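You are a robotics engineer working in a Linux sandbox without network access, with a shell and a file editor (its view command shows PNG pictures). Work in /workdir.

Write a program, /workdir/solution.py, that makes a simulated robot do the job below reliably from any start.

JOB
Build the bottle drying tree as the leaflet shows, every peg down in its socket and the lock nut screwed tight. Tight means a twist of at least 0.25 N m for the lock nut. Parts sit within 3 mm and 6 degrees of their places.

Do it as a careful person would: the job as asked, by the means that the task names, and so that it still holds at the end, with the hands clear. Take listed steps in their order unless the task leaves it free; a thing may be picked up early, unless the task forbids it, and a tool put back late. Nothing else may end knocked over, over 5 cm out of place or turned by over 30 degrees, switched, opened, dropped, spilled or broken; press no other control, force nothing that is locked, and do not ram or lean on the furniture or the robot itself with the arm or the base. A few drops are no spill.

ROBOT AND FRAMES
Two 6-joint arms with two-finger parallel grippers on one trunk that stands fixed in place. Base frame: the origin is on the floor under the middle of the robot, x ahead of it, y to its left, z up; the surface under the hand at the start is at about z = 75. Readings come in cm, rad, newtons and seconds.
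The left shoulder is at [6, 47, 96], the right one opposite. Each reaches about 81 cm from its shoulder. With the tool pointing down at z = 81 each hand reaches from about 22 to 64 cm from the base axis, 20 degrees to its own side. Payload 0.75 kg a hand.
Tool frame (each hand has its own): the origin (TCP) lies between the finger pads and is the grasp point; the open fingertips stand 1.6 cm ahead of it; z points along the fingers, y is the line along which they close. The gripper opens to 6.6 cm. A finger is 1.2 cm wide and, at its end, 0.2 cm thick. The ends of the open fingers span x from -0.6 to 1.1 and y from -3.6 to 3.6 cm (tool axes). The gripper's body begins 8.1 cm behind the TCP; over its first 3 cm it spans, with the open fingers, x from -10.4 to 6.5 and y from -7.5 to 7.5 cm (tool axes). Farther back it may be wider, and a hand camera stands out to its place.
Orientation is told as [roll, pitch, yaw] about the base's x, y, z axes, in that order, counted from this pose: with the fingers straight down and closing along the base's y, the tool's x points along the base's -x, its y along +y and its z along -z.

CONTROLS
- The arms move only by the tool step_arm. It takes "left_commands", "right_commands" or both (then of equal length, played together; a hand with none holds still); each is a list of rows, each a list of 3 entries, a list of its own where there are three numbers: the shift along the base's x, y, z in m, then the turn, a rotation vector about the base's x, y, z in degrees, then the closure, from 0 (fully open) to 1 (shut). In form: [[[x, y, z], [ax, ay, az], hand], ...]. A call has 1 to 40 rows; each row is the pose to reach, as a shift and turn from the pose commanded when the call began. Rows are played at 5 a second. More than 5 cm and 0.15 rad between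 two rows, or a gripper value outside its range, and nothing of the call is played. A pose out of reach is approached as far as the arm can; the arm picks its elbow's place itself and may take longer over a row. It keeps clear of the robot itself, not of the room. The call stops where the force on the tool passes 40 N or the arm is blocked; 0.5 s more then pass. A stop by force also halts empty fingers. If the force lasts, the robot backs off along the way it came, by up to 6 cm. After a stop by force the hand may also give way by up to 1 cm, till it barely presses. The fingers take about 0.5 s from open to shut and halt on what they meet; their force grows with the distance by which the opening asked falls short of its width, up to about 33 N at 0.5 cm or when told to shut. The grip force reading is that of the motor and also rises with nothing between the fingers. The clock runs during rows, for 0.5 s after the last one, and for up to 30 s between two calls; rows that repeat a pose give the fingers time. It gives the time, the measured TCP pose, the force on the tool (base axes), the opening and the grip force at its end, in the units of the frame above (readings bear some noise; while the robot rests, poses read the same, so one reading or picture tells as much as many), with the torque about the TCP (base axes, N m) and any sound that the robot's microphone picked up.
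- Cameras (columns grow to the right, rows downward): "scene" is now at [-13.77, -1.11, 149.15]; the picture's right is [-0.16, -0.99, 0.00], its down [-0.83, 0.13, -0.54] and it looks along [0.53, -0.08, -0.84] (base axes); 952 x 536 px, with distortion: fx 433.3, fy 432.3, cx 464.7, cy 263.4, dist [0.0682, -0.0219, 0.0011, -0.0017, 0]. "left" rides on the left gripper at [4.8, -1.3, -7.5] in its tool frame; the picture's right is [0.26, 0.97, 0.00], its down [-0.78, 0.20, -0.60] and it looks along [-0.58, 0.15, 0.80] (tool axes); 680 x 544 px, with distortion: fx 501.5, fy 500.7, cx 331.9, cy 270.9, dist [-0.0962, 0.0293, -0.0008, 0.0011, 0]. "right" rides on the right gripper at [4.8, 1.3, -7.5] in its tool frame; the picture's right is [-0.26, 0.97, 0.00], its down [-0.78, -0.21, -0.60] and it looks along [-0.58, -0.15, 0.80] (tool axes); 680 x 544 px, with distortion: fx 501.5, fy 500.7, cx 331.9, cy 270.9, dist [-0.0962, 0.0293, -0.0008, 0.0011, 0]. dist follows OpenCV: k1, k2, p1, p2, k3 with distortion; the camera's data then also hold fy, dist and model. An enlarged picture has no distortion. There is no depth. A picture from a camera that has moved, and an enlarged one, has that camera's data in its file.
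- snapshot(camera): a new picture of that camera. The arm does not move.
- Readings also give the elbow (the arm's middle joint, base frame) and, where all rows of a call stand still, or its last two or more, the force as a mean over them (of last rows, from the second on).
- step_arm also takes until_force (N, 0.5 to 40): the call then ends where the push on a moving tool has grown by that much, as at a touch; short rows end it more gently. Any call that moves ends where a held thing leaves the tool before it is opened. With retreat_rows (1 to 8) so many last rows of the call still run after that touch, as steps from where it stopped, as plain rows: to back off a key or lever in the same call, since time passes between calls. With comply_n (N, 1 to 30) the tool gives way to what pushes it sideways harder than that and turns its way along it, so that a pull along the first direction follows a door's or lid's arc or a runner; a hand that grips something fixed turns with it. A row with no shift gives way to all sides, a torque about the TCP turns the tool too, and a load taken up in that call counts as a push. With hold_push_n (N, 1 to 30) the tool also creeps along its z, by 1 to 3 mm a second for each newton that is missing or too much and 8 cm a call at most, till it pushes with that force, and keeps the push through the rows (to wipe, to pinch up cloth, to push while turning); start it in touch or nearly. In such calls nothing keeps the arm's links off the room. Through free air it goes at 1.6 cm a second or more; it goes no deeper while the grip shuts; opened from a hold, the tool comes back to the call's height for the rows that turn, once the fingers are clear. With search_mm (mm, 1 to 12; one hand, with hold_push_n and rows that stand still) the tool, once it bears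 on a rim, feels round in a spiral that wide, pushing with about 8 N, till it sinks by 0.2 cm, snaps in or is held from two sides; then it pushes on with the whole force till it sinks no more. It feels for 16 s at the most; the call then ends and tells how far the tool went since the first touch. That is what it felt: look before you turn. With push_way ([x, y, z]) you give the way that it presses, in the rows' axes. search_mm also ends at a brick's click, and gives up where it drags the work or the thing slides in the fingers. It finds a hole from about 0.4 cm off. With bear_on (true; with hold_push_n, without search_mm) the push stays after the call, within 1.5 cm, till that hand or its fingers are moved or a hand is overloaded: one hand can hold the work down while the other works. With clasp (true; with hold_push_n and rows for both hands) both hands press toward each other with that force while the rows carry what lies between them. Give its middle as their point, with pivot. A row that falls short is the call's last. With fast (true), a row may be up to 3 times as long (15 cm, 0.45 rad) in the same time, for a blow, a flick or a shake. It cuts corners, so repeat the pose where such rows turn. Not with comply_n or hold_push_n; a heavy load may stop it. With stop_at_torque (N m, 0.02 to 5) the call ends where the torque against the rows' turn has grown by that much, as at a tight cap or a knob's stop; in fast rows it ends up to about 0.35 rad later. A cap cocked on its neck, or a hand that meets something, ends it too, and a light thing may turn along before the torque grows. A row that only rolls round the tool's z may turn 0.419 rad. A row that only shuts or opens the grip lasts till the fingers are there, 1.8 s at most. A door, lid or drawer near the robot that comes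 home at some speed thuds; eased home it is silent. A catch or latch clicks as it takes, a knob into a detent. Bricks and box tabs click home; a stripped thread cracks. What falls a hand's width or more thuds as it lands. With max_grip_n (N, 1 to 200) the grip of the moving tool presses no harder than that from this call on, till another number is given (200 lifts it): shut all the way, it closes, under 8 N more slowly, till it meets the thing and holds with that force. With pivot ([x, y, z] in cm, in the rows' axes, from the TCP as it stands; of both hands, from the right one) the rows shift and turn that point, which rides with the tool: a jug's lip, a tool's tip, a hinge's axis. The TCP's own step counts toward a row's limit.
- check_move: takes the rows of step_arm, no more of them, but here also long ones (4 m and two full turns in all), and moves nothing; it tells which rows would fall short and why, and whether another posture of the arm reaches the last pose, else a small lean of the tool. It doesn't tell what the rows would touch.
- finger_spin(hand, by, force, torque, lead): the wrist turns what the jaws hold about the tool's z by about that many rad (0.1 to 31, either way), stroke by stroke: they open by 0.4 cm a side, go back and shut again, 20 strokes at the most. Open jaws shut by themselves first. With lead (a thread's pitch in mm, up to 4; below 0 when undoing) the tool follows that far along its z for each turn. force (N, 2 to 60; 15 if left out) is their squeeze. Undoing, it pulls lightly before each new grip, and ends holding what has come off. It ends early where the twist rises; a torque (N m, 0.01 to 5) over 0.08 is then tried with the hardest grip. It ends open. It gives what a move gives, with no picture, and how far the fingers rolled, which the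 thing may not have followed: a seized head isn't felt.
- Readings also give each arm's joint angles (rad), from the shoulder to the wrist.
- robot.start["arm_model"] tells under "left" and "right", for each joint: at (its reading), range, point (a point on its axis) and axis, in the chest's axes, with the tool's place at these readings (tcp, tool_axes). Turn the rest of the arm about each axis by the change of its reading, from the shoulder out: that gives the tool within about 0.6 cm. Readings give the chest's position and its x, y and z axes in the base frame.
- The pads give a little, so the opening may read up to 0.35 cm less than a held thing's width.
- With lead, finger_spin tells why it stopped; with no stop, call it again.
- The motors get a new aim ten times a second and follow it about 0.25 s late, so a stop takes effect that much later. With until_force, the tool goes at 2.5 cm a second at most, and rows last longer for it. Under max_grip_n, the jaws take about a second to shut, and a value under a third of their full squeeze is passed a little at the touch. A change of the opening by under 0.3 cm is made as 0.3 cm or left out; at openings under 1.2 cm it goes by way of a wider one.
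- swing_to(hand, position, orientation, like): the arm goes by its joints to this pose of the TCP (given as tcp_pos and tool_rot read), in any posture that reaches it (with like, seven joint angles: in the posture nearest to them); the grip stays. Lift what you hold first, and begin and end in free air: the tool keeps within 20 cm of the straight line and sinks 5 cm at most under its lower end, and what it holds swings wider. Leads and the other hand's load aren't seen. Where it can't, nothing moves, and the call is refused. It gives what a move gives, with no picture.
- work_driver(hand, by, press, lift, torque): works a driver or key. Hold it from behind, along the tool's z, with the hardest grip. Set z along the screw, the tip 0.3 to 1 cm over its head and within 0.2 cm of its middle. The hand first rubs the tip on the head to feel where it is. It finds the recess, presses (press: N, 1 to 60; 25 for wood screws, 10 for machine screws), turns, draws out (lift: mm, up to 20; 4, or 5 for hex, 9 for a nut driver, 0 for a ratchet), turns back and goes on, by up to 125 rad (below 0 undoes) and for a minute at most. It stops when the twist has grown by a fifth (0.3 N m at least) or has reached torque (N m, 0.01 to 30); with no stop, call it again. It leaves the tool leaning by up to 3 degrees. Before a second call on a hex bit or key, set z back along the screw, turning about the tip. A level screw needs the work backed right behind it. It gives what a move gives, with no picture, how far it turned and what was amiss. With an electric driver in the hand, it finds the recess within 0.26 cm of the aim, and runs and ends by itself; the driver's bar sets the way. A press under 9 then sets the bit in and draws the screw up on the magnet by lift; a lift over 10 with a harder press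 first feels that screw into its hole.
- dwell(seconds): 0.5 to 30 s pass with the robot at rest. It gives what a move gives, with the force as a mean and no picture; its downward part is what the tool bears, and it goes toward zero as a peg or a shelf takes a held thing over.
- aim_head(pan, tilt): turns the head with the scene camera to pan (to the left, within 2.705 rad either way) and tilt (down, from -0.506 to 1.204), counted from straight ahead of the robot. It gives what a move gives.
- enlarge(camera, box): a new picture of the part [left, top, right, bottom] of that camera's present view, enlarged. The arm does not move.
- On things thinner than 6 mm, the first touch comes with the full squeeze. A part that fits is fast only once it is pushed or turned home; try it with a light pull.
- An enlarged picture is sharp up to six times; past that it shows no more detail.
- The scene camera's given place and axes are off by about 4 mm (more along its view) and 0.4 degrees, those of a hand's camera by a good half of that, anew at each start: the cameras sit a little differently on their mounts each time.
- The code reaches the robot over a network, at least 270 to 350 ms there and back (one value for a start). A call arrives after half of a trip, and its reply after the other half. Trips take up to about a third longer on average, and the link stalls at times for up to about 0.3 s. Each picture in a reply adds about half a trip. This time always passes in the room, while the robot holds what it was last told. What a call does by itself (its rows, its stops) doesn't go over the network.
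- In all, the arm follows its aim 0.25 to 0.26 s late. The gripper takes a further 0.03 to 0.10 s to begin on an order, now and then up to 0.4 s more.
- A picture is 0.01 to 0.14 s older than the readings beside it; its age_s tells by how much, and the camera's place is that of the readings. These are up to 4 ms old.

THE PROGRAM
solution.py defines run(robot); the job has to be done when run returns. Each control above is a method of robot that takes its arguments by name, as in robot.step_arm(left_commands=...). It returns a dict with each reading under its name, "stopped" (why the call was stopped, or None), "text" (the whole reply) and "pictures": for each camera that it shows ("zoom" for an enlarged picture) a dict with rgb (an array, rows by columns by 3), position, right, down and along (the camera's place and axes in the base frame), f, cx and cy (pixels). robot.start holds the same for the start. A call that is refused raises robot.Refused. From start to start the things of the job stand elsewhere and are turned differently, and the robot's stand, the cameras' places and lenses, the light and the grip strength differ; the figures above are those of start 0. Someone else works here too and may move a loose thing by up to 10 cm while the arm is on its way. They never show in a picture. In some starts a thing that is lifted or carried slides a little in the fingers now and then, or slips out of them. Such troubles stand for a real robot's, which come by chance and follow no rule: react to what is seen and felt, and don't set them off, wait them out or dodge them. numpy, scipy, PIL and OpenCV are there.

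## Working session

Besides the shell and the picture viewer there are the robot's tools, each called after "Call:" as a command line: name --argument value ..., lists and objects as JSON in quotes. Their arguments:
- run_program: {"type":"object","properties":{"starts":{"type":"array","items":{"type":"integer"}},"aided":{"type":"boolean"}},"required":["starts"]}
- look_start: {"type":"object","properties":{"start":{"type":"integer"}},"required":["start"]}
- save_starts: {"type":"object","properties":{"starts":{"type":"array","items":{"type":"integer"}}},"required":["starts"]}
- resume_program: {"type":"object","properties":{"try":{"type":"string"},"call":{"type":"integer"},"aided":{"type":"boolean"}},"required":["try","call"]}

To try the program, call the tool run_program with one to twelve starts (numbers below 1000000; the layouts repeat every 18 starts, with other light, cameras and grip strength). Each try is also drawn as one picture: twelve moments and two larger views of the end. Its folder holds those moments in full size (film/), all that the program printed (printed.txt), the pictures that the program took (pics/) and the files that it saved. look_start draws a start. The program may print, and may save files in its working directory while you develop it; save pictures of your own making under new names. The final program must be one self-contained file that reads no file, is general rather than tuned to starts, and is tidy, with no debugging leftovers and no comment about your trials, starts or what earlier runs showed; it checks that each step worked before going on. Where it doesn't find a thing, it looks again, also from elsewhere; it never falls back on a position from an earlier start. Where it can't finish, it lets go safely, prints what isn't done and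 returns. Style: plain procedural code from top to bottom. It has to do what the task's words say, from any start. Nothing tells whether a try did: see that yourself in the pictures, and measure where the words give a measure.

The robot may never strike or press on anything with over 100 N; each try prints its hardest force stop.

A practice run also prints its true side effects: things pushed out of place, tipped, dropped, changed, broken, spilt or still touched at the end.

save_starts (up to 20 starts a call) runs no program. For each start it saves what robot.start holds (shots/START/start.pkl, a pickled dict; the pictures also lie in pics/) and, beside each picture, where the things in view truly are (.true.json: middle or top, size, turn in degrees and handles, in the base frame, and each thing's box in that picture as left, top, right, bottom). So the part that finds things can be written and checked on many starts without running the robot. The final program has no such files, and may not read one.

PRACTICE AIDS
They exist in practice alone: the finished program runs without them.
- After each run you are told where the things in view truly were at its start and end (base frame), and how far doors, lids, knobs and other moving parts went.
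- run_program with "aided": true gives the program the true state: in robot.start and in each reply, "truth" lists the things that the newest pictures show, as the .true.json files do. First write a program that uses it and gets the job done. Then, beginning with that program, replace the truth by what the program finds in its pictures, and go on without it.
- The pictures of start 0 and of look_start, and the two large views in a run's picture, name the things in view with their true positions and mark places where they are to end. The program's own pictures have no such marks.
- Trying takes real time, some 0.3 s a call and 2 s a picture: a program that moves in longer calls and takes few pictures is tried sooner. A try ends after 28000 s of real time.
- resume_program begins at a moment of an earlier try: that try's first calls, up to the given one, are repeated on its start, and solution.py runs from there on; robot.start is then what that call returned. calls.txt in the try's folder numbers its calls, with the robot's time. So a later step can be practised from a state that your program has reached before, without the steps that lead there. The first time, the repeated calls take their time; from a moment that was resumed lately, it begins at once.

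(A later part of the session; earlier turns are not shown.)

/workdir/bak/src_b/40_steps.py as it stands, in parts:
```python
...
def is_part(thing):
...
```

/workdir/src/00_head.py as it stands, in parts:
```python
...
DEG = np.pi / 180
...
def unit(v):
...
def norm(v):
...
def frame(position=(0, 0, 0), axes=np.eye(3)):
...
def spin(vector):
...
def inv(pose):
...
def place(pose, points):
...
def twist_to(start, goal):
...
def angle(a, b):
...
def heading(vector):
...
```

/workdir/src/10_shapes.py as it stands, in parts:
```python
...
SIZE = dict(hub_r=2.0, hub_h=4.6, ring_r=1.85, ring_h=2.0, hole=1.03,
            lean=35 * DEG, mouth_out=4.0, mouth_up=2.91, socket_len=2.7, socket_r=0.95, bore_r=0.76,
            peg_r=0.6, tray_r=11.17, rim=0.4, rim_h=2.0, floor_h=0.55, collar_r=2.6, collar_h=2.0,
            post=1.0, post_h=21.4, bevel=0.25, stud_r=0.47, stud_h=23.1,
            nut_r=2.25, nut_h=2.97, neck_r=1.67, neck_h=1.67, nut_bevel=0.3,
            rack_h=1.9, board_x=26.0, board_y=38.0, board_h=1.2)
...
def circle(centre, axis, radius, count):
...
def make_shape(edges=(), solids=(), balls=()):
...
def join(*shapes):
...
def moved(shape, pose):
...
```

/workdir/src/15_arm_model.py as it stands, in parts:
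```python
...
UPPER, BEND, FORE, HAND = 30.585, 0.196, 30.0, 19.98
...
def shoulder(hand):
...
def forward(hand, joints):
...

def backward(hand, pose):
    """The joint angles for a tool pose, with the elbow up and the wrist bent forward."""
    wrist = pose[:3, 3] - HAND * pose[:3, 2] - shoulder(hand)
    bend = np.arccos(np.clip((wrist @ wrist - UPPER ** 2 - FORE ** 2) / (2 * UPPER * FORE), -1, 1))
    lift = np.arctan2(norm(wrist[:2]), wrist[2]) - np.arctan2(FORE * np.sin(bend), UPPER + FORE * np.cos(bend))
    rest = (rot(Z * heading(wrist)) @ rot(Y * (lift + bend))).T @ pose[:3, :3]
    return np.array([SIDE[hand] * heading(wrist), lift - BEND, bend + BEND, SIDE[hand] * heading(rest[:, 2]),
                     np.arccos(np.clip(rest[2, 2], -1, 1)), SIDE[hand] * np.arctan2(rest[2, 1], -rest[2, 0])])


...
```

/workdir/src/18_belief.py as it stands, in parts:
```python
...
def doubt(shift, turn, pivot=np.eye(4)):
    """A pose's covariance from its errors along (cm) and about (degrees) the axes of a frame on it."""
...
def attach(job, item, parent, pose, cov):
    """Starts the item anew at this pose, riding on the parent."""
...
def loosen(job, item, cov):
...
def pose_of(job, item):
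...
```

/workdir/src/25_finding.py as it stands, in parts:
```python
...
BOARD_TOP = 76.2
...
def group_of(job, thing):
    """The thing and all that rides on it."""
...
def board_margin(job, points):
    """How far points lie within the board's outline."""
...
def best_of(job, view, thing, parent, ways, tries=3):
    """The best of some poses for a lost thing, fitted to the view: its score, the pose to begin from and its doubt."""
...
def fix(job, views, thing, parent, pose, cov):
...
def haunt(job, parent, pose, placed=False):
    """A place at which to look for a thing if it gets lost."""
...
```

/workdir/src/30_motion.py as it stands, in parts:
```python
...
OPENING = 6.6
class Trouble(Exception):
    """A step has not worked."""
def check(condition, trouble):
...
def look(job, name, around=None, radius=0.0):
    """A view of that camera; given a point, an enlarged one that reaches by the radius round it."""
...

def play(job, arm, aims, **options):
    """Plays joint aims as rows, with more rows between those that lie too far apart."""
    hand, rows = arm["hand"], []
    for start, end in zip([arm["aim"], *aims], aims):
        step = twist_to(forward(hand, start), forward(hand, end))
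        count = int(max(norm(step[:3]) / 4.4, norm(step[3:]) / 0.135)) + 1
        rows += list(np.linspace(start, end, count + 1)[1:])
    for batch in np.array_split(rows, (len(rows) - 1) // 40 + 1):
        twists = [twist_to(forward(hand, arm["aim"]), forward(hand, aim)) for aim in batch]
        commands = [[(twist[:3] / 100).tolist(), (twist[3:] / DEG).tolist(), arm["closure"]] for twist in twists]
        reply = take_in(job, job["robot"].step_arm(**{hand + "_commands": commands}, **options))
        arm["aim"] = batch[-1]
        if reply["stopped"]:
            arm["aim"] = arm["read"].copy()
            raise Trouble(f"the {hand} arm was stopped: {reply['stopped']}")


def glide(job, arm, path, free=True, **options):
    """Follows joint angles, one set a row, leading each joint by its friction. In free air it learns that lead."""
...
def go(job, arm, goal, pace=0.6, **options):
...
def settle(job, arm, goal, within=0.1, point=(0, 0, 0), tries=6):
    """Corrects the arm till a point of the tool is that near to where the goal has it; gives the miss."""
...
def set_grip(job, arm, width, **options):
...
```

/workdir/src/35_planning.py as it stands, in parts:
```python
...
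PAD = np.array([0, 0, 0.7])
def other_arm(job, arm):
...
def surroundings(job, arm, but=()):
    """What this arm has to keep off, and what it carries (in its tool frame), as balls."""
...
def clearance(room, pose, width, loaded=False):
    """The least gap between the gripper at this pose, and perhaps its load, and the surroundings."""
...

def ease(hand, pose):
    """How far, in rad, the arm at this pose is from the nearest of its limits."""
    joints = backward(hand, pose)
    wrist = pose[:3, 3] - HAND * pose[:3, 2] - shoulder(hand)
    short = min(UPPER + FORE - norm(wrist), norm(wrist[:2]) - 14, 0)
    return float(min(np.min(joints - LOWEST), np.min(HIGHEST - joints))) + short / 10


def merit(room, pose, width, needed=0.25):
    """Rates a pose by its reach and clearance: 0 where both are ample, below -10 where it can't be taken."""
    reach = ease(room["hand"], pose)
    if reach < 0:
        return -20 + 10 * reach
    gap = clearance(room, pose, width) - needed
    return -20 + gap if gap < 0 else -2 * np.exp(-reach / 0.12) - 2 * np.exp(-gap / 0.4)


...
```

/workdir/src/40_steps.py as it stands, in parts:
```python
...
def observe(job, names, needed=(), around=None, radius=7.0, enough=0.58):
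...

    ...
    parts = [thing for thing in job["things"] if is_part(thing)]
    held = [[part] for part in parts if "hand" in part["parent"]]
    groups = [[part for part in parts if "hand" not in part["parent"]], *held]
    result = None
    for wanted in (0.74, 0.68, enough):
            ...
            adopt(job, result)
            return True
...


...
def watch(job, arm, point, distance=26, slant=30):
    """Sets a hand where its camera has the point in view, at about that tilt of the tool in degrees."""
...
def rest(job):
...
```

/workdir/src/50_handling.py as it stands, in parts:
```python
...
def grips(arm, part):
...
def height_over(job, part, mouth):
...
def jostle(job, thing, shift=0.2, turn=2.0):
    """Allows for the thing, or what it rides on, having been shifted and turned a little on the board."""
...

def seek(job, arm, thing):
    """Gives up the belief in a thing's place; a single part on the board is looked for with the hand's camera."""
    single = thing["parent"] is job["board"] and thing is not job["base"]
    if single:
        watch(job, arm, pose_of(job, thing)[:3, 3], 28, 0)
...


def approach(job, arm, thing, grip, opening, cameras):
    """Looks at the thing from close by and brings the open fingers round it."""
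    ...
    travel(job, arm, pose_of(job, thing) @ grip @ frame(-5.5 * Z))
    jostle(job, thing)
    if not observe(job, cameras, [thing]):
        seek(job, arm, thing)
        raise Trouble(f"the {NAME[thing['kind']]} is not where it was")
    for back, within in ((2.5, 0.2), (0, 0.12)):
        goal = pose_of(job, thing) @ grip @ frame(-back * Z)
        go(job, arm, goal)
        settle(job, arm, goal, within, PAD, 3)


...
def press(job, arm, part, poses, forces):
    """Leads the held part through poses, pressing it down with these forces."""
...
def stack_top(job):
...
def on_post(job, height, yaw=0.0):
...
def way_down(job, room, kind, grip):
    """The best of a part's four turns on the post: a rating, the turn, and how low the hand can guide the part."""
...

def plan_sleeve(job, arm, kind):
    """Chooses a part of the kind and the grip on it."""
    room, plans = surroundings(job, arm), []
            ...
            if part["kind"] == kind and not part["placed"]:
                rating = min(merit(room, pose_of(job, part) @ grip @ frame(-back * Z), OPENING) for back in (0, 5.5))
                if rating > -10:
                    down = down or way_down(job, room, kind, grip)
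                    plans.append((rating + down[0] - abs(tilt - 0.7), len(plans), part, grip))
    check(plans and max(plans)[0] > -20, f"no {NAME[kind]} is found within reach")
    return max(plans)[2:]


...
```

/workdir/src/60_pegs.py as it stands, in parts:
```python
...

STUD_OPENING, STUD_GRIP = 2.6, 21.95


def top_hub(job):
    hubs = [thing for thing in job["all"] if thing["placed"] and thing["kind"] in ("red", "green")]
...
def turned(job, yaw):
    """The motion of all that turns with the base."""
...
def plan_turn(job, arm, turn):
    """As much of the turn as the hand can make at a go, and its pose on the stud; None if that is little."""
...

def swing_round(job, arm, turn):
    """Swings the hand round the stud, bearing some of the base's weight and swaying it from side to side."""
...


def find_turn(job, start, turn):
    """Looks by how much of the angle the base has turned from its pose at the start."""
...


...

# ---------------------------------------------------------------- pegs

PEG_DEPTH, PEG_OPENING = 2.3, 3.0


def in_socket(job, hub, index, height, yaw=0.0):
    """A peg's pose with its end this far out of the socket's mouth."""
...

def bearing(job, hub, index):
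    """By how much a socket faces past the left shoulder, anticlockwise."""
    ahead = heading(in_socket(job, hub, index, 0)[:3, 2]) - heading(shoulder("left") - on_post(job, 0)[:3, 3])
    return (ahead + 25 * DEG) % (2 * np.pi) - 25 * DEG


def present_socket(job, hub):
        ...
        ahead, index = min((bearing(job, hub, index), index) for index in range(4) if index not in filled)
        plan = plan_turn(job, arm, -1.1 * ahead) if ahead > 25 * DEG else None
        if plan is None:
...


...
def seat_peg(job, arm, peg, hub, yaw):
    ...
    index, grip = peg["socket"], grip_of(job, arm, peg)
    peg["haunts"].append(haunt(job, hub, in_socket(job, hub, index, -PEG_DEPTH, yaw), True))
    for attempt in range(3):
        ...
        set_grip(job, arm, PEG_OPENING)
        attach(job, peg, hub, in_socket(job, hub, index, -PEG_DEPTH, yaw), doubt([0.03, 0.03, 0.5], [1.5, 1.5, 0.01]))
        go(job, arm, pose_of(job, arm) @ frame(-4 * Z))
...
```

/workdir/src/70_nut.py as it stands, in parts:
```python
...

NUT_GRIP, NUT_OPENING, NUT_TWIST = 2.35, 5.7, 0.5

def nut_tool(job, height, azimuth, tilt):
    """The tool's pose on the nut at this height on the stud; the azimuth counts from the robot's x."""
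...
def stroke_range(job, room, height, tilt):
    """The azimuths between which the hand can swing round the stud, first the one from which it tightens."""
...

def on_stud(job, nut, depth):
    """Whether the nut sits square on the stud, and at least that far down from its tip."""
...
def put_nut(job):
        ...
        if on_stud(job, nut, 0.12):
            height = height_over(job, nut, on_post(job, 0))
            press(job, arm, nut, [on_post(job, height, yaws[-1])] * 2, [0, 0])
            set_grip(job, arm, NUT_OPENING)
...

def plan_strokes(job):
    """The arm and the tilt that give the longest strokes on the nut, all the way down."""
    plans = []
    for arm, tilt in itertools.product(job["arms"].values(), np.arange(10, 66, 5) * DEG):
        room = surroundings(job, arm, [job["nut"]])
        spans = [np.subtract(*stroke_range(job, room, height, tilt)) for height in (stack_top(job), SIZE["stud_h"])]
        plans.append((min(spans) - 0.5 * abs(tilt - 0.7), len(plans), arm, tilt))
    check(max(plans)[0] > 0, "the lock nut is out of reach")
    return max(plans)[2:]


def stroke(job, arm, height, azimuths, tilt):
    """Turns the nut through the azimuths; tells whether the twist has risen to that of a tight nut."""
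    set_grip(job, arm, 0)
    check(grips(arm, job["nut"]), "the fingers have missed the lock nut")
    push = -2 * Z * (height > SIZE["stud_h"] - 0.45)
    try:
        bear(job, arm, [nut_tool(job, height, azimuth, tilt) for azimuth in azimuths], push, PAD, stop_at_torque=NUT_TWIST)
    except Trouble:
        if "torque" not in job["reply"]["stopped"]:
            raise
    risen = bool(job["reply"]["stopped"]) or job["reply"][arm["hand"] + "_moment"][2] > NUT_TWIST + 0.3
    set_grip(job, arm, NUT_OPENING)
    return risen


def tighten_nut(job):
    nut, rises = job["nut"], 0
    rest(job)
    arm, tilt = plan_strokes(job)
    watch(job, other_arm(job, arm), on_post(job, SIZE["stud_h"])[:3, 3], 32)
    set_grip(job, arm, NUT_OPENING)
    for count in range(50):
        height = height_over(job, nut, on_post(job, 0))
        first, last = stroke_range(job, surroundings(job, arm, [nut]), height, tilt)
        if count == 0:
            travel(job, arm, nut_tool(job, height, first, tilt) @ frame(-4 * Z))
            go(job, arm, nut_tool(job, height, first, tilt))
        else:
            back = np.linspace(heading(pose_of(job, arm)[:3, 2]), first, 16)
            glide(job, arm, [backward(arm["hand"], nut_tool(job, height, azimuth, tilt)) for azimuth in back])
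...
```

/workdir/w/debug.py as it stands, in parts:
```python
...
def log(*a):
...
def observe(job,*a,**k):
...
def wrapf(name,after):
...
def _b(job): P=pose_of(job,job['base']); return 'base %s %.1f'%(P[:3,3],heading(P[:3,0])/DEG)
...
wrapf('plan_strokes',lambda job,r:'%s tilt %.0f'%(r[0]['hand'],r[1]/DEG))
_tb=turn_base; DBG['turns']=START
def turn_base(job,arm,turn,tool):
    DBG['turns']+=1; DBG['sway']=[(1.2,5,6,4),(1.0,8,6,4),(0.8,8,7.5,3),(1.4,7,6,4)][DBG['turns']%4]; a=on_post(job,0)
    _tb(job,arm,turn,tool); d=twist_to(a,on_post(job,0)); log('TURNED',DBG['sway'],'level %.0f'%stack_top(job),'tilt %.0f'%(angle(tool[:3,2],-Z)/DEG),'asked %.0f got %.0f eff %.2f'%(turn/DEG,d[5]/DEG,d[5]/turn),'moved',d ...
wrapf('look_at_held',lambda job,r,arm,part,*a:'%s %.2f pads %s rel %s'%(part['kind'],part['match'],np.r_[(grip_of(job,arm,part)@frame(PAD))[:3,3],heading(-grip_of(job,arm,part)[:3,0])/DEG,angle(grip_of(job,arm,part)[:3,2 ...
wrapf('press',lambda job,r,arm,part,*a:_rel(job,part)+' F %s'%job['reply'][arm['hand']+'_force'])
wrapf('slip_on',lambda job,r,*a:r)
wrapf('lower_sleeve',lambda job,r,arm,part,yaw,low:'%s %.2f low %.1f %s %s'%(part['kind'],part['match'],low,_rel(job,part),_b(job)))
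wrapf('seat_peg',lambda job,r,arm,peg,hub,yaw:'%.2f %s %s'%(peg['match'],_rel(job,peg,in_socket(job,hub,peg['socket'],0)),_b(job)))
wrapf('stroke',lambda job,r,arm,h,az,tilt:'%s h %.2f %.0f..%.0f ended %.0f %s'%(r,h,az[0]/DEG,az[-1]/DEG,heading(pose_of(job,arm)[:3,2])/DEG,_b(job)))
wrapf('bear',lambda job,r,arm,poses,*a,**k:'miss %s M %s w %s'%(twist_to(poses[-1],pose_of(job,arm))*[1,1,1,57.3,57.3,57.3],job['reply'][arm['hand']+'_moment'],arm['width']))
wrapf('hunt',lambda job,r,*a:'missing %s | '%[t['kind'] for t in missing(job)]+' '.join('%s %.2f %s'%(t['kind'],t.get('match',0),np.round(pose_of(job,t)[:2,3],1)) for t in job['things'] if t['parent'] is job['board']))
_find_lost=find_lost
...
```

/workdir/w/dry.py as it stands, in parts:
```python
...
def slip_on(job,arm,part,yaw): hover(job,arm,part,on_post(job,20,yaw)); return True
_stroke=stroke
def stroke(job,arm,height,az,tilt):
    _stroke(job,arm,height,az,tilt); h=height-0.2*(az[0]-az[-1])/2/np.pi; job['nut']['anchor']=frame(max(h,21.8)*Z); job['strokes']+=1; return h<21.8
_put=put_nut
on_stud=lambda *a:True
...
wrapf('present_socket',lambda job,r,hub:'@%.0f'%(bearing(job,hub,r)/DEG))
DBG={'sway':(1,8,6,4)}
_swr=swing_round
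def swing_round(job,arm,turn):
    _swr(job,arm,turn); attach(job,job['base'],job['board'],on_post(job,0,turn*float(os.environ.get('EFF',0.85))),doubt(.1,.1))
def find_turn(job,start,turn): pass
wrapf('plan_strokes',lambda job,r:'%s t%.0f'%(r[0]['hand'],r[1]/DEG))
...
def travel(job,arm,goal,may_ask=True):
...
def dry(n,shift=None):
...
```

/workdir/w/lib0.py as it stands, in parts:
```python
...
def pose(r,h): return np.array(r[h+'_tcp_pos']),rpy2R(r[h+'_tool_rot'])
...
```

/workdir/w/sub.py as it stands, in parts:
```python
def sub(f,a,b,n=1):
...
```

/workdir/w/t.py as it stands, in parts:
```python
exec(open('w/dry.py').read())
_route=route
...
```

```bash
cd /workdir; cat w/sub.py; cat > w/p1.py <<'E'
exec(open('w/sub.py').read())
# observe: own search for needed things
sub('src/40_steps.py','''    held = [[part] for part in parts if "hand" in part["parent"]]
    groups = [[part for part in parts if "hand" not in part["parent"]], *held]
''','''    apart = {id(part) for part in parts if "hand" in part["parent"]} | {id(part) for part in needed if not part["placed"]}
    apart.discard(id(job["base"]))
    groups = [[part for part in parts if id(part) not in apart], *[[part] for part in parts if id(part) in apart]]
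''')
# stretch
sub('src/35_planning.py','''def ease(hand, pose):
    """How far, in rad, the arm at this pose is from the nearest of its limits."""
    joints = backward(hand, pose)
    wrist = pose[:3, 3] - HAND * pose[:3, 2] - shoulder(hand)
''','''def ease(hand, pose):
    """How far, in rad, the arm at this pose is from the nearest of its limits."""
    joints, wrist = backward(hand, pose), to_wrist(hand, pose)
''')
sub('src/35_planning.py','''    return -20 + gap if gap < 0 else -2 * np.exp(-reach / 0.12) - 2 * np.exp(-gap / 0.4)
''','''    strain = 0.1 * max(0, norm(to_wrist(room["hand"], pose)) - 53.5) ** 2
    return -20 + gap if gap < 0 else -2 * np.exp(-reach / 0.12) - 2 * np.exp(-gap / 0.4) - strain
''')
sub('src/15_arm_model.py','''def backward(hand, pose):
    """The joint angles for a tool pose, with the elbow up and the wrist bent forward."""
    wrist = pose[:3, 3] - HAND * pose[:3, 2] - shoulder(hand)
''','''def to_wrist(hand, pose):
    return pose[:3, 3] - HAND * pose[:3, 2] - shoulder(hand)


def backward(hand, pose):
    """The joint angles for a tool pose, with the elbow up and the wrist bent forward."""
    wrist = to_wrist(hand, pose)
''')
# play: split till the steps are short enough
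sub('src/30_motion.py','''def play(job, arm, aims, **options):
    """Plays joint aims as rows, with more rows between those that lie too far apart."""
    hand, rows = arm["hand"], []
    for start, end in zip([arm["aim"], *aims], aims):
        step = twist_to(forward(hand, start), forward(hand, end))
        count = int(max(norm(step[:3]) / 4.4, norm(step[3:]) / 0.135)) + 1
        rows += list(np.linspace(start, end, count + 1)[1:])
''','''def rows_between(hand, start, end):
    """Joint angles up to the end, in steps that a row can take."""
    step = twist_to(forward(hand, start), forward(hand, end))
    count = int(max(norm(step[:3]) / 4.4, norm(step[3:]) / 0.135)) + 1
    stops = np.linspace(start, end, count + 1)
    return [end] if count == 1 else [row for a, b in zip(stops, stops[1:]) for row in rows_between(hand, a, b)]


def play(job, arm, aims, **options):
    """Plays joint aims as rows, with more rows between those that lie too far apart."""
    hand = arm["hand"]
    rows = [row for start, end in zip([arm["aim"], *aims], aims) for row in rows_between(hand, start, end)]
''')
# approach
sub('src/50_handling.py','''    jostle(job, thing)
    if not observe(job, cameras, [thing]):
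        seek(job, arm, thing)
''','''    jostle(job, thing)
    seen = observe(job, cameras, [thing])
    if not seen:
        jostle(job, thing, 0.5, 4)
        loosen(job, thing, doubt(0.4, 5) * is_single(job, thing))
        seen = observe(job, cameras, [thing])
    if not seen:
        seek(job, arm, thing)
''')
sub('src/50_handling.py','''def seek(job, arm, thing):
    """Gives up the belief in a thing's place; a single part on the board is looked for with the hand's camera."""
    single = thing["parent"] is job["board"] and thing is not job["base"]
''','''def is_single(job, thing):
    """Whether the thing is a part that stands by itself: a ring, a hub or the nut."""
    return is_part(thing) and thing["parent"] is job["board"] and thing is not job["base"]


def seek(job, arm, thing):
    """Gives up the belief in a thing's place; a single part is looked for with the hand's camera."""
    single = is_single(job, thing)
''')
sub('src/50_handling.py','''def plan_sleeve(job, arm, kind):
''','''def crowding(job, room, part, tools):
    """By how much the open hand comes nearer than a cm to the other single parts, which tip easily."""
    others = [thing for thing in job["things"] if is_single(job, thing) and thing is not part]
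    balls = join(make_shape(), *[moved(thing["shape"], pose_of(job, thing)) for thing in others])["balls"]
    return max(0, 0.25 - min(clearance(dict(room, balls=balls + [0, 0, 0, 0.85]), tool, OPENING) for tool in tools))


def plan_sleeve(job, arm, kind):
''')
sub('src/50_handling.py','''                rating = min(merit(room, pose_of(job, part) @ grip @ frame(-back * Z), OPENING) for back in (0, 5.5))
                if rating > -10:
                    down = down or way_down(job, room, kind, grip)
                    plans.append((rating + down[0] - abs(tilt - 0.7), len(plans), part, grip))
''','''                tools = [pose_of(job, part) @ grip @ frame(-back * Z) for back in (0, 2.5, 5.5)]
                rating = min(merit(room, tool, OPENING) for tool in tools)
                if rating > -10:
                    down = down or way_down(job, room, kind, grip)
                    rating += down[0] - abs(tilt - 0.7) - 5 * crowding(job, room, part, tools)
                    plans.append((rating, len(plans), part, grip))
''')
# turning
sub('src/60_pegs.py','''STUD_OPENING, STUD_GRIP = 2.6, 21.95
''','''STUD_OPENING, STUD_GRIP = 2.6, 21.95
SWAY, SWAY_TURN, SWAY_PUSH, SWAY_LIFT, SWAY_DRIFT = 1.25, 11 * DEG, 4, 6, 0.6
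WORKPLACE = np.array([47, -9, BOARD_TOP])
''')
s=open('src/60_pegs.py').read(); a=s.index('def swing_round'); b=s.index('# ---------------------------------------------------------------- pegs')
s=s[:a]+'''def plan_shift(job, arm):
    """A short shift toward where both arms reach the base well, keeping it on the board and off the other things."""
    room = surroundings(job, arm, [other_arm(job, arm), job["board"], *group_of(job, job["base"])])
    shifts = np.vstack([circle(0 * Z, Z, radius, 16) for radius in (0, 0.8, 1.6, 2.4)])
    feet = on_post(job, 0)[:3, 3] + shifts
    gaps = np.min(cdist(feet, room["balls"][:, :3]) - room["balls"][:, 3], axis=1) - SIZE["tray_r"]
    overhang = SIZE["tray_r"] - board_margin(job, feet)
    return shifts[np.argmin(np.linalg.norm(feet - WORKPLACE, axis=1) + 3 * (3 - gaps).clip(0) + 3 * (overhang + 0.5).clip(0))]


def swing_round(job, arm, turn, shift):
    """Swings the hand round the stud, bearing some of the base's weight and swaying it from side to side."""
    phases = np.arange(10 * round(abs(turn) / SWAY_TURN) + 11) * np.pi / 5
    swell = np.clip(np.minimum(phases, phases[-1] - phases) / np.pi, 0, 1)
    shares = np.cumsum(np.cos(phases - 0.3) ** 2 * (swell > 0.9))
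    side, tool = unit(np.cross(Z, on_post(job, 0)[:3, 3] - shoulder(arm["hand"]))), pose_of(job, arm)
    poses = [frame(sway * side + share * (shift - SWAY_DRIFT * side)) @ turned(job, share * turn) @ tool
             for sway, share in zip(SWAY * swell * np.sin(phases), shares / shares[-1])]
    bear(job, arm, poses, swell[:, None] * (np.outer(SWAY_PUSH * np.sign(np.cos(phases)), side) + SWAY_LIFT * Z), PAD)


def find_turn(job, start, turn):
    """Looks by how much of the angle the base has turned from about this pose."""
    base, view = job["base"], look(job, "left")
    yaws = np.linspace(0, turn, int(abs(turn) / (7 * DEG)) + 2)
    ways = [(start @ spin(Z * yaw), doubt([0.7, 0.7, 0.02], [0.1, 0.1, 3])) for yaw in yaws]
    fix(job, [view], base, job["board"], *best_of(job, view, base, job["board"], ways)[1:])
    check(observe(job, ["right", "scene"], [base, top_hub(job)], on_post(job, 10)[:3, 3], 16), "the base is not seen after its turn")


def turn_base(job, arm, turn, tool):
    base = job["base"]
    watch(job, other_arm(job, arm), on_post(job, stack_top(job) - 2)[:3, 3], 36)
    approach(job, arm, base, inv(on_post(job, 0)) @ tool, STUD_OPENING, ["right", "left"])
    try:
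        set_grip(job, arm, 0)
        check(grips(arm, base), "the fingers have missed the stud")
        before = place(pose_of(job, arm), PAD)
        swing_round(job, arm, turn, plan_shift(job, arm))
        shift = (place(pose_of(job, arm), PAD) - before) * [1, 1, 0]
    finally:
        set_grip(job, arm, STUD_OPENING)
        go(job, arm, pose_of(job, arm) @ frame(-5.5 * Z), free=False)
    find_turn(job, frame(shift) @ on_post(job, 0), turn)


'''+s[b:]
open('src/60_pegs.py','w').write(s)
sub('src/60_pegs.py','PEG_DEPTH, PEG_OPENING = 2.3, 3.0\n','PEG_DEPTH, PEG_DROOP, PEG_OPENING, PEG_ASIDE = 2.3, 2.3 * DEG, 3.0, 33 * DEG\n')
sub('src/60_pegs.py','''def bearing(job''','''def seated(job, hub, index, yaw):
    """A peg's pose once it is let go at the bottom of its socket."""
    return in_socket(job, hub, index, -PEG_DEPTH) @ spin(Y * PEG_DROOP) @ spin(Z * yaw)


def bearing(job''')
sub('src/60_pegs.py','(ahead + 25 * DEG) % (2 * np.pi) - 25 * DEG','(ahead + PEG_ASIDE) % (2 * np.pi) - PEG_ASIDE')
sub('src/60_pegs.py','if ahead > 25 * DEG else None','if ahead > PEG_ASIDE else None')
sub('src/60_pegs.py','plan_turn(job, arm, -1.1 * ahead)','plan_turn(job, arm, -1.25 * ahead)')
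sub('src/60_pegs.py','haunt(job, hub, in_socket(job, hub, index, -PEG_DEPTH, yaw), True)','haunt(job, hub, seated(job, hub, index, yaw), True)')
sub('src/60_pegs.py','attach(job, peg, hub, in_socket(job, hub, index, -PEG_DEPTH, yaw), doubt([0.03, 0.03, 0.5], [1.5, 1.5, 0.01]))','attach(job, peg, hub, seated(job, hub, index, yaw), doubt([0.03, 0.03, 0.5], [1.2, 1.2, 0.01]))')
# nut
s=open('src/70_nut.py').read(); a=s.index('def plan_strokes')
s=s[:a]+'''def plan_strokes(job):
    """The arm, the tilt and the azimuths of the longest stroke that can be made on the nut all the way down."""
    plans = []
    for arm, tilt in itertools.product(job["arms"].values(), np.arange(10, 66, 5) * DEG):
        room = surroundings(job, arm, [job["nut"]])
        firsts, lasts = zip(*[stroke_range(job, room, height, tilt) for height in (stack_top(job), SIZE["stud_h"])])
        first, last = min(firsts), max(lasts)
        plans.append((first - last - 0.5 * abs(tilt - 0.7), len(plans), arm, tilt, np.linspace(first, last, 33)))
    check(max(plans)[0] > 0, "the lock nut is out of reach")
    return max(plans)[2:]


def nut_height(job):
    return height_over(job, job["nut"], on_post(job, 0))


def begin_stroke(job, arm, tilt, azimuths):
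    """Swings the open fingers back, looks at the nut and sets them round it; gives the stroke's poses."""
    nut, now = job["nut"], heading(pose_of(job, arm)[:3, 2])
    back = np.linspace(now, azimuths[0], int(abs(azimuths[0] - now) / (8 * DEG)) + 2)
    glide(job, arm, [backward(arm["hand"], nut_tool(job, nut_height(job), azimuth, tilt)) for azimuth in back])
    loosen(job, nut, doubt([0.02, 0.02, 0.1], [0.5, 0.5, 0.1]))
    jostle(job, nut, 0.2, 4)
    check(observe(job, ["left", "right"], [nut]) and on_stud(job, nut, 0.1), "the lock nut is not seen on the stud")
    poses = [nut_tool(job, nut_height(job), azimuth, tilt) for azimuth in azimuths]
    settle(job, arm, poses[0], 0.15, PAD, 2)
    return poses[1:]


def grip_nut(job, arm):
    set_grip(job, arm, 0)
    check(grips(arm, job["nut"]), "the fingers have missed the lock nut")


def twists_along(job, arm, poses):
    """Follows the poses a few at a time, and yields the twist that is read after each few."""
    for few in np.array_split(poses, 8):
        bear(job, arm, few, 0 * Z, PAD)
        yield job["reply"][arm["hand"] + "_moment"][2]


def run_nut_down(job, arm, tilt, azimuths):
    """Turns the nut in whole strokes till it is almost on the stack; gives the poses of the next stroke."""
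    for _ in range(45):
        poses = begin_stroke(job, arm, tilt, azimuths)
        if nut_height(job) < stack_top(job) + 0.17:
            return poses
        grip_nut(job, arm)
        bear(job, arm, poses, -2 * Z * (nut_height(job) > SIZE["stud_h"] - 0.45), PAD)
        set_grip(job, arm, NUT_OPENING)
    raise Trouble("the lock nut does not go down")


def tighten_nut(job):
    """Screws the nut down till the twist has stayed well above the arm's own friction for a while."""
    rest(job)
    arm, tilt, azimuths = plan_strokes(job)
    watch(job, other_arm(job, arm), on_post(job, SIZE["stud_h"])[:3, 3], 32)
    set_grip(job, arm, NUT_OPENING)
    travel(job, arm, nut_tool(job, nut_height(job), azimuths[0], tilt) @ frame(-4 * Z))
    go(job, arm, nut_tool(job, nut_height(job), azimuths[0], tilt))
    frictions = list(twists_along(job, arm, run_nut_down(job, arm, tilt, azimuths)))
    twists = [0.0] * 8
    for _ in range(8):
        poses = begin_stroke(job, arm, tilt, azimuths)
        grip_nut(job, arm)
        for twist, friction in zip(twists_along(job, arm, poses), frictions):
            twists.append(twist - friction)
            job["tight"] = np.mean(twists[-3:]) > 1.4 * NUT_TWIST or np.mean(twists[-8:]) > NUT_TWIST
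            if job["tight"]:
                break
        set_grip(job, arm, NUT_OPENING)
        if job["tight"]:
            return go(job, arm, pose_of(job, arm) @ frame(-7 * Z))
    raise Trouble("the lock nut does not get tight")
'''
s=s.replace('NUT_TWIST = 2.35, 5.7, 0.5','NUT_TWIST = 2.35, 5.7, 0.25')
s=s.replace('''            height = height_over(job, nut, on_post(job, 0))
            press(job, arm, nut, [on_post(job, height, yaws[-1])]''','''            height = nut_height(job)
            press(job, arm, nut, [on_post(job, height, yaws[-1])]''')
a=s.index('def nut_height'); b=s.index('def begin_stroke'); h=s[a:b]; s=s[:a]+s[b:]; a=s.index('def on_stud'); s=s[:a]+h+s[a:]
open('src/70_nut.py','w').write(s)
# dev
s=open('w/debug.py').read(); a=s.index('_tb=turn_base'); b=s.index("wrapf('look_at_held'")
s=s[:a]+'''_tb=turn_base
def turn_base(job,arm,turn,tool):
    a=on_post(job,0)
    _tb(job,arm,turn,tool); d=twist_to(a,on_post(job,0)); log('TURNED','level %.0f'%stack_top(job),'tilt %.0f'%(angle(tool[:3,2],-Z)/DEG),'stretch %.1f'%max(norm(to_wrist('right',turned(job,y)@tool)) for y in (0,turn)),'asked %.0f got %.0f eff %.2f'%(turn/DEG,d[5]/DEG,d[5]/turn),'shift',DBG['shift'][:2],'moved',d[:2],_b(job))
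_ps=plan_shift
def plan_shift(job,arm): DBG['shift']=_ps(job,arm); return DBG['shift']
_ta=twists_along
def twists_along(job,arm,poses):
    for t in _ta(job,arm,poses):
        log('TWIST %.2f'%t,'w',arm['width'],'az %.0f'%(heading(pose_of(job,arm)[:3,2])/DEG)); yield t
wrapf('present_socket',lambda job,r,hub:'%.0f'%(bearing(job,hub,r)/DEG))
'''+s[b:]
import re
s=re.sub(r"wrapf\('stroke'.*\n","wrapf('begin_stroke',lambda job,r,arm,tilt,az:'h %.2f %.0f..%.0f %s'%(nut_height(job),az[0]/DEG,az[-1]/DEG,_b(job)))\n",s)
open('w/debug.py','w').write(s)
s=open('w/dry.py').read()
a=s.index('_stroke=stroke'); b=s.index('_put=put_nut')
s=s[:a]+'''_bear=bear
def bear(job,arm,poses,*a,**k):
    _bear(job,arm,poses,*a,**k)
    if job['nut']['placed'] and arm['closure']==1:
        h=nut_height(job)-0.2*len(poses)*3.75/360; job['nut']['anchor']=frame(max(h,21.8)*Z); job['strokes']+=len(poses)/32; job['reply'][arm['hand']+'_moment']=[0,0,0.5*(h<21.8)]
'''+s[b:]
a=s.index("DBG={'sway'"); b=s.index('def find_turn')
s=s[:a]+'''_swr=swing_round
def swing_round(job,arm,turn,shift):
    _swr(job,arm,turn,shift); attach(job,job['base'],job['board'],frame(shift)@on_post(job,0,turn*{9:.8,15:.7,22:.55}[round(stack_top(job))]),doubt(.1,.1)); log('(%.0f,%.0f)'%tuple(on_post(job,0)[:2,3]))
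'''+s[b:]
open('w/dry.py','w').write(s)
E
python3 w/p1.py; export OMP_NUM_THREADS=1; (python3 w/dry.py 0 2 9 > w/o1.txt 2>&1 & python3 w/dry.py 6 3 8 > w/o2.txt 2>&1; wait); cat w/o1.txt w/o2.txt
```

```text
def sub(f,a,b,n=1):
    f='/workdir/'+f; s=open(f).read(); assert a in s,(f,a); assert n==0 or s.count(a)==n,(f,a,s.count(a)); open(f,'w').write(s.replace(a,b))
0 sim 2027 pics 211 strokes 18 cpu 12 | ring a-75 t55 >a10 fall3.6 show14 red a-107 t35 >a45 fall6.4 [T-67/-67 s35 a75] (47,-9) @0 p0 [T-110/-113 s40 a98] (47,-9) @2 p0 [T-110/-115 s40 a98] (47,-9) @4 p0 [T-110/-118 s40 a98] (47,-9) @6 p0 ring a47 t40 >a12 fall1.3 show15 green a62 t35 >a42 fall0.2 [T-64/-64 s35 a75] (47,-9) @7 p5 (ask) [T-110/-120 s40 a98] (47,-9) @19 p10 (ask) [T-110/-137 s40 a98] (47,-9) @32 p15 (ask) [T-110/-153 s40 a98] (47,-9) [T-57/-57 s35 a71] (47,-9) @6 p20 (ask) ring a-93 t25 >a47 fall0.8 show19 red a119 t35 >a42 fall0.1 [T-63/-63 s35 a75] (47,-9) @16 p5 (ask) [T-110/-132 s40 a98] (47,-9) [T-57/-57 s35 a71] (47,-9) @14 p5 (ask) [T-110/-130 s40 a98] (47,-9) [T-55/-55 s35 a70] (47,-9) @14 p5 (ask) [T-110/-129 s45 a88] (47,-9) [T-54/-54 s30 a70] (47,-9) @14 p5 (ask) right nut a1 t30 right t40
2 sim 1970 pics 209 strokes 18 cpu 13 | ring a-14 t55 >a68 fall3.6 show14 red a93 t40 >a43 fall4.8 [T-55/-55 s50 a67] (55,-6) @2 p5 [T-90/-115 s50 a85] (54,-7) @21 p10 [T-100/-139 s50 a90] (54,-7) @31 p15 [T-100/-151 s50 a90] (54,-7) [T-51/-51 s40 a66] (54,-7) @0 p20 ring a-31 t40 >a11 fall1.3 show15 green a85 t35 >a41 fall0.2 [T-56/-56 s40 a68] (54,-7) @6 p25 (ask) [T-100/-119 s50 a90] (54,-7) @26 p25 (ask) [T-100/-144 s50 a90] (54,-7) [T-57/-57 s40 a69] (54,-7) @6 p30 (ask) [T-100/-120 s50 a90] (54,-7) @26 p30 (ask) ring a26 t25 >a42 fall0.2 show19 red a39 t40 >a67 fall0.1 @-19 p15 [T-88/-88 s45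 a84] (53,-9) @24 p15 (ask) [T-110/-142 s45 a94] (51,-11) [T-69/-69 s35 a73] (50,-11) @18 p15 (ask) [T-110/-135 s40 a94] (50,-11) [T-59/-59 s30 a69] (50,-11) @15 p15 (ask) right nut a15 t40 right t40
9 sim 1964 pics 209 strokes 18 cpu 14 | ring a-32 t55 >a20 fall3.6 show14 red a120 t40 >a45 fall4.8 [T-61/-61 s45 a79] (47,-2) @2 p0 [T-110/-114 s50 a102] (45,-3) @6 p0 [T-110/-119 s45 a103] (43,-5) @10 p0 [T-110/-124 s40 a103] (43,-6) @12 p0 ring a85 t40 >a17 fall1.3 show15 green a96 t30 >a47 fall0.2 @-33 p0 [T-71/-71 s35 a84] (43,-6) @7 p0 (ask) [T-110/-121 s35 a103] (43,-6) @20 p0 (ask) [T-110/-138 s35 a103] (43,-6) [T-41/-41 s35 a69] (43,-6) @4 p5 ring a-35 t25 >a44 fall0.8 show19 red a45 t25 >a39 fall0.1 [T-61/-61 s35 a79] (45,-7) @15 p0 (ask) [T-110/-131 s35 a100] (47,-9) [T-55/-55 s35 a71] (47,-9) @13 p5 (ask) [T-110/-129 s40 a98] (47,-9) [T-53/-53 s35 a69] (47,-9) @13 p5 (ask) [T-110/-129 s45 a88] (47,-9) [T-54/-54 s30 a69] (47,-9) @13 p5 (ask) right nut a90 t40 right t40
6 sim 1995 pics 209 strokes 18 cpu 13 | ring a-20 t60 >a69 fall0.1 show14 red a-44 t40 >a44 fall4.8 [T-56/-56 s50 a67] (55,-6) @2 p5 [T-90/-115 s50 a85] (53,-7) @22 p10 [T-110/-139 s50 a96] (51,-8) @25 p15 [T-110/-144 s45 a96] (50,-9) @29 p20 ring a-86 t40 >a6 fall1.3 show15 green a-36 t40 >a66 fall0.2 @-17 p20 [T-92/-92 s40 a87] (50,-9) @9 p25 (ask) [T-110/-124 s45 a96] (50,-9) @22 p30 (ask) [T-110/-140 s45 a96] (50,-9) [T-44/-44 s35 a63] (50,-9) @4 p30 (ask) ring a-30 t30 >a37 fall0.2 show19 red a45 t35 >a42 fall0.1 [T-62/-62 s35 a71] (50,-9) @15 p10 (ask) [T-110/-132 s45 a96] (50,-9) [T-56/-56 s35 a69] (50,-9) @14 p10 (ask) [T-110/-130 s45 a96] (50,-9) [T-54/-54 s35 a68] (50,-9) @14 p10 (ask) [T-110/-129 s45 a96] (50,-9) [T-54/-54 s30 a67] (50,-9) @13 p10 (ask) right nut a15 t40 right t40
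3 sim 2052 pics 211 strokes 18 cpu 15 | ring a-69 t55 >a0 fall3.6 (2s) show14 red a-45 t30 >a45 fall6.4 [T-71/-71 s30 a73] (46,-13) @-0 p0 [T-110/-112 s30 a95] (46,-10) @0 p0 [T-110/-113 s35 a97] (47,-10) @2 p5 [T-110/-115 s35 a98] (47,-10) @4 p10 ring a-52 t40 >a80 fall1.3 show15 green a75 t30 >a40 fall0.2 [T-61/-61 s35 a73] (47,-10) @6 p15 (ask) [T-110/-120 s35 a98] (47,-10) @19 p15 (ask) [T-110/-136 s35 a98] (47,-10) @32 p20 (ask) [T-110/-153 s35 a98] (47,-10) [T-56/-56 s35 a71] (47,-10) @6 p30 (ask) ring a-61 t25 >a36 fall0.2 show19 red a-67 t35 >a41 fall0.1 [T-63/-63 s35 a74] (47,-10) @16 p5 (ask) [T-110/-132 s35 a98] (47,-10) [T-57/-57 s35 a71] (47,-10) @14 p5 (ask) [T-110/-130 s35 a98] (47,-10) [T-55/-55 s35 a70] (47,-10) @14 p5 (ask) [T-110/-129 s30 a98] (47,-10) [T-54/-54 s30 a70] (47,-10) @13 p5 (ask) right nut a105 t40 right t40
8 sim 1952 pics 207 strokes 18 cpu 14 | ring a74 t55 >a69 fall3.6 show14 red a-42 t40 >a44 fall4.8 [T-59/-59 s40 a71] (51,-7) @2 p0 [T-110/-115 s45 a97] (48,-6) @5 p0 [T-110/-118 s45 a99] (49,-7) @7 p5 [T-110/-121 s45 a98] (49,-7) @9 p10 ring a-8 t40 >a17 fall1.3 show15 green a28 t35 >a47 fall0.2 [T-67/-67 s35 a77] (48,-6) @7 p15 (ask) [T-110/-121 s45 a99] (47,-6) @21 p15 (ask) [T-110/-138 s45 a100] (47,-6) [T-42/-42 s35 a66] (47,-6) @4 p20 [T-110/-118 s45 a100] (47,-6) @17 p25 (ask) ring a129 t30 >a40 fall0.2 show19 red a-39 t35 >a55 fall0.1 @-28 p5 [T-78/-78 s35 a83] (47,-9) @21 p5 (ask) [T-110/-138 s40 a98] (47,-9) [T-64/-64 s35 a75] (47,-9) @16 p5 (ask) [T-110/-132 s35 a98] (47,-9) [T-57/-57 s30 a71] (47,-9) @14 p5 (ask) right nut a45 t50 right t40
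```

```bash
cd /workdir; for s in 0 1 3 4 5 6 8 9 10 12; do echo -n "$s: "; grep -E "PLAN_PEG|LOOK_AT_HELD (long|short)|SEAT_PEG" runs/026_start$s/log.txt | sed -E 's/.*PLAN_PEG.*tilt ([0-9]+).*/| t\1/; s/.*LOOK_AT_HELD [a-z]+ ([0-9.]+).*/\1/; s/.*SEAT_PEG.*/./' | tr '\n' ' '; echo; done | sed 's/0\.//g'; grep -E "PLAN_PEG" runs/026_start{3,12,6}/log.txt | cut -c1-110 | sed -n '1,40p' | awk '{print $1,$5,$6,$7,$8,$9,$10,$11,$12,$13,$14}' | head -5
```

```text
0: | t0 90 88 . | t0 82 85 . | t0 89 88 . | t0 89 92 . | t0 78 79 . | t0 85 83 . | t5 86 83 . | t10 85 84 . | t0 83 79 . | t0 89 89 . | t0 85 79 . | t0 78 78 . 
1: | t0 90 94 . | t0 87 90 . | t0 83 88 . | t0 92 91 . | t0 85 87 86 84 . | t0 86 83 . | t0 80 86 . | t0 87 87 . | t0 89 86 . | t0 79 80 . | t0 86 82 . | t0 77 
3: | t0 87 87 . | t0 86 85 . | t0 89 87 . | t0 79 81 79 84 . | t5 89 83 . | t5 84 83 . | t10 82 84 . | t15 79 82 75 82 . | t0 86 78 . | t0 79 76 . | t0 74 77 . | t0 86 78 . 
4: | t0 90 88 . | t0 85 90 . | t0 89 89 . | t0 88 84 . | t0 88 89 . | t0 84 83 . | t0 84 84 87 82 . | t5 86 89 . | t0 83 78 . | t0 85 80 . | t0 78 79 . | t5 93 89 . 
5: | t0 85 86 . | t0 85 83 | t0 90 88 . | t0 89 87 . | t0 87 87 . | t0 83 85 . | t0 87 89 88 91 . | t5 78 73 . | t0 78 88 . | t0 79 77 . | t0 79 75 . | t0 77 77 . 
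6: | t0 85 85 . | t5 93 90 90 86 . | t10 86 90 . | t10 88 86 . | t15 80 83 . | t15 86 86 79 82 . | t20 83 90 77 77 . | t25 84 79 . 
8: | t0 85 86 . | t0 86 67 . | t0 | t0 87 88 . | t0 89 84 . | t0 88 88 . | t5 90 90 . | t5 94 94 . | t10 94 92 . | t0 86 83 . | t0 79 82 . | t0 86 82 81 83 . | t0 81 79 . 
9: | t0 85 88 . | t0 88 85 . | t0 92 91 . | t5 90 91 . | t0 82 85 . | t0 86 83 . | t0 85 83 | t0 88 89 . | t0 94 90 . | t0 78 76 . | t0 75 73 . | t0 79 72 . 
10: | t0 87 88 . | t0 93 89 . | t0 95 94 . | t5 97 98 . | t0 84 81 . | t0 89 88 . | t0 78 76 . | t5 89 92 . | t0 85 79 . | t0 77 75 . | t0 90 92 . | t5 94 92 . 
12: | t0 86 90 . | t0 85 84 . | t0 82 85 . | t0 85 88 . | t0 85 84 . | t0 84 85 . | t0 81 84 . | t5 93 91 . | t0 85 86 . | t0 88 84 . | t0 80 88 . | t0 85 84 . 
runs/026_start3/log.txt:[ long [48.52 15.07 76.13] az -37 tilt 0 cpu 0.2
runs/026_start3/log.txt:[ long [48.47 19.43 76.16] az -33 tilt 0 cpu 0.2
runs/026_start3/log.txt:[ long [53.96 19.5 76.16] az -30 tilt 0 cpu 0.2
runs/026_start3/log.txt:[ long [48.53 10.58 76.14] az -41 tilt 0 cpu 0.1
runs/026_start3/log.txt:[ long [54.02 15.04 76.14] az -34 tilt 5 cpu 0.1
```

```bash
cd /workdir; for s in 2 6; do grep -B3 "REPLY stopped" runs/026_start$s/log.txt | cut -c1-175 | head -16; done; grep -c "force on the tool passed" runs/026_start*/printed.txt
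```

```text
[  347   863] go right tcp [57.02 -4.92 99.7 ] miss [ 0.01  0.03 -0.05] [-0.17  0.3   0.17] F [-16.7, -9.8, -1.1] M [-0.07, 0.28, 0.24] w 2.58 lead [  3 -23  18   8 -22 -11] +
[  347   863] settle 0.06 right tcp [57.02 -4.92 99.7 ] miss [ 0.01  0.03 -0.05] [-0.17  0.3   0.17] F [-16.7, -9.8, -1.1] M [-0.07, 0.28, 0.24] w 2.58 lead [  3 -23  18   8 -
[  348   867] set_grip right tcp [57.09 -4.83 99.83]  F [16.0, 5.6, 11.2] M [-0.2, 0.12, 0.24] w 0.88 lead [  2 -20  13   3 -12 -10] ++---+
[  348   877]   REPLY stopped in row 9 (right hand): the force on the tool passed its limit at 40 N (the readings are from after the stop); the commanded pose is now the measu
--
[  398   962] go right tcp [57.94 -5.5  99.52] miss [-0.05 -0.29 -0.17] [-0.16  0.15  0.07] F [-27.5, -16.5, -1.8] M [0.06, -0.01, -0.04] w 2.65 lead [  8  18 -13 -12  -4  11]
[  402   975] settle 0.16 right tcp [57.87 -5.19 99.61] miss [-0.13  0.03 -0.08] [-0.09  0.36  0.08] F [-23.7, -11.0, -0.9] M [0.12, -0.08, -0.14] w 2.67 lead [-10  25 -18 -14
[  403   980] set_grip right tcp [58.01 -5.27 99.91]  F [-23.0, -11.6, 1.8] M [0.17, -0.04, -0.13] w 0.88 lead [ -7  22  -6 -17  -8   0] -+--++
[  403   989]   REPLY stopped in row 9 (right hand): the force on the tool passed its limit at 40 N (the readings are from after the stop); the commanded pose is now the measu
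--
[  449  1061] go right tcp [ 58.08  -5.04 100.08] miss [0.17 0.07 0.3 ] [ 0.36 -0.47  0.12] F [-2.4, -2.7, 2.1] M [-0.12, 0.24, 0.18] w 2.58 lead [ 11   2  18 -13 -10  -3] ++-
[  453  1066] settle 0.13 right tcp [57.9  -5.02 99.69] miss [-0.01  0.1  -0.09] [ 0.17  0.02 -0.01] F [-23.8, -12.6, -3.9] M [0.1, -0.24, -0.19] w 2.59 lead [ 9  4 19 -8 -3 -
[  455  1071] set_grip right tcp [57.97 -5.04 99.87]  F [10.4, 2.8, 9.7] M [-0.06, -0.15, -0.15] w 0.88 lead [ 11   5  18 -17  -1  -1] +++++-
[  455  1080]   REPLY stopped in row 7 (right hand): the force on the tool passed its limit at 40 N (the readings are from after the stop); the commanded pose is now the measu
[  704  1716] go right tcp [57.31 -4.12 99.56] miss [ 0.03 -0.08  0.1 ] [-0.02 -0.29 -0.03] F [-23.0, -13.3, -2.5] M [0.01, 0.18, 0.24] w 2.58 lead [  3   0 -22   7   1   0] +
[  708  1726] settle 0.14 right tcp [57.15 -4.06 99.44] miss [-0.13 -0.02 -0.02] [-0.08  0.05  0.27] F [26.0, 13.2, 1.1] M [-0.09, 0.01, 0.09] w 2.58 lead [  2 -55   4   5  -3
[  710  1731] set_grip right tcp [57.21 -4.08 99.79]  F [19.6, 12.0, -0.1] M [0.18, 0.14, 0.09] w 0.87 lead [  3 -49   1   1   2   3] +-+---
[  710  1740]   REPLY stopped in row 7 (right hand): the force on the tool passed its limit at 40 N (the readings are from after the stop); the commanded pose is now the measu
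--
[  759  1821] go right tcp [57.44 -4.32 99.59] miss [ 0.08 -0.19  0.13] [-0.19  0.21 -0.32] F [-29.9, -17.2, -3.4] M [0.1, -0.07, -0.13] w 2.62 lead [ 5 18 -8 -3 -9  1] ++---+
[  763  1830] settle 0.98 right tcp [ 57.47  -4.01 100.42] miss [0.11 0.12 0.96] [ 0.54 -0.56 -0.08] F [19.9, 10.9, -0.9] M [0.18, -0.09, -0.24] w 2.58 lead [ -3 -53  45   5 -
[  764  1833] set_grip right tcp [ 57.33  -4.04 100.45]  F [31.4, 16.5, 2.4] M [-0.16, 0.27, 0.26] w 0.87 lead [ -3 -48  36   3 -17 -12] --++--
[  764  1840]   REPLY stopped in row 5 (right hand): the force on the tool passed its limit at 40 N (the readings are from after the stop); the commanded pose is now the measu
runs/026_start0/printed.txt:0
runs/026_start1/printed.txt:0
runs/026_start10/printed.txt:0
runs/026_start12/printed.txt:0
runs/026_start13/printed.txt:0
runs/026_start2/printed.txt:3
runs/026_start3/printed.txt:0
runs/026_start4/printed.txt:0
runs/026_start5/printed.txt:0
runs/026_start6/printed.txt:2
runs/026_start8/printed.txt:0
runs/026_start9/printed.txt:0
```

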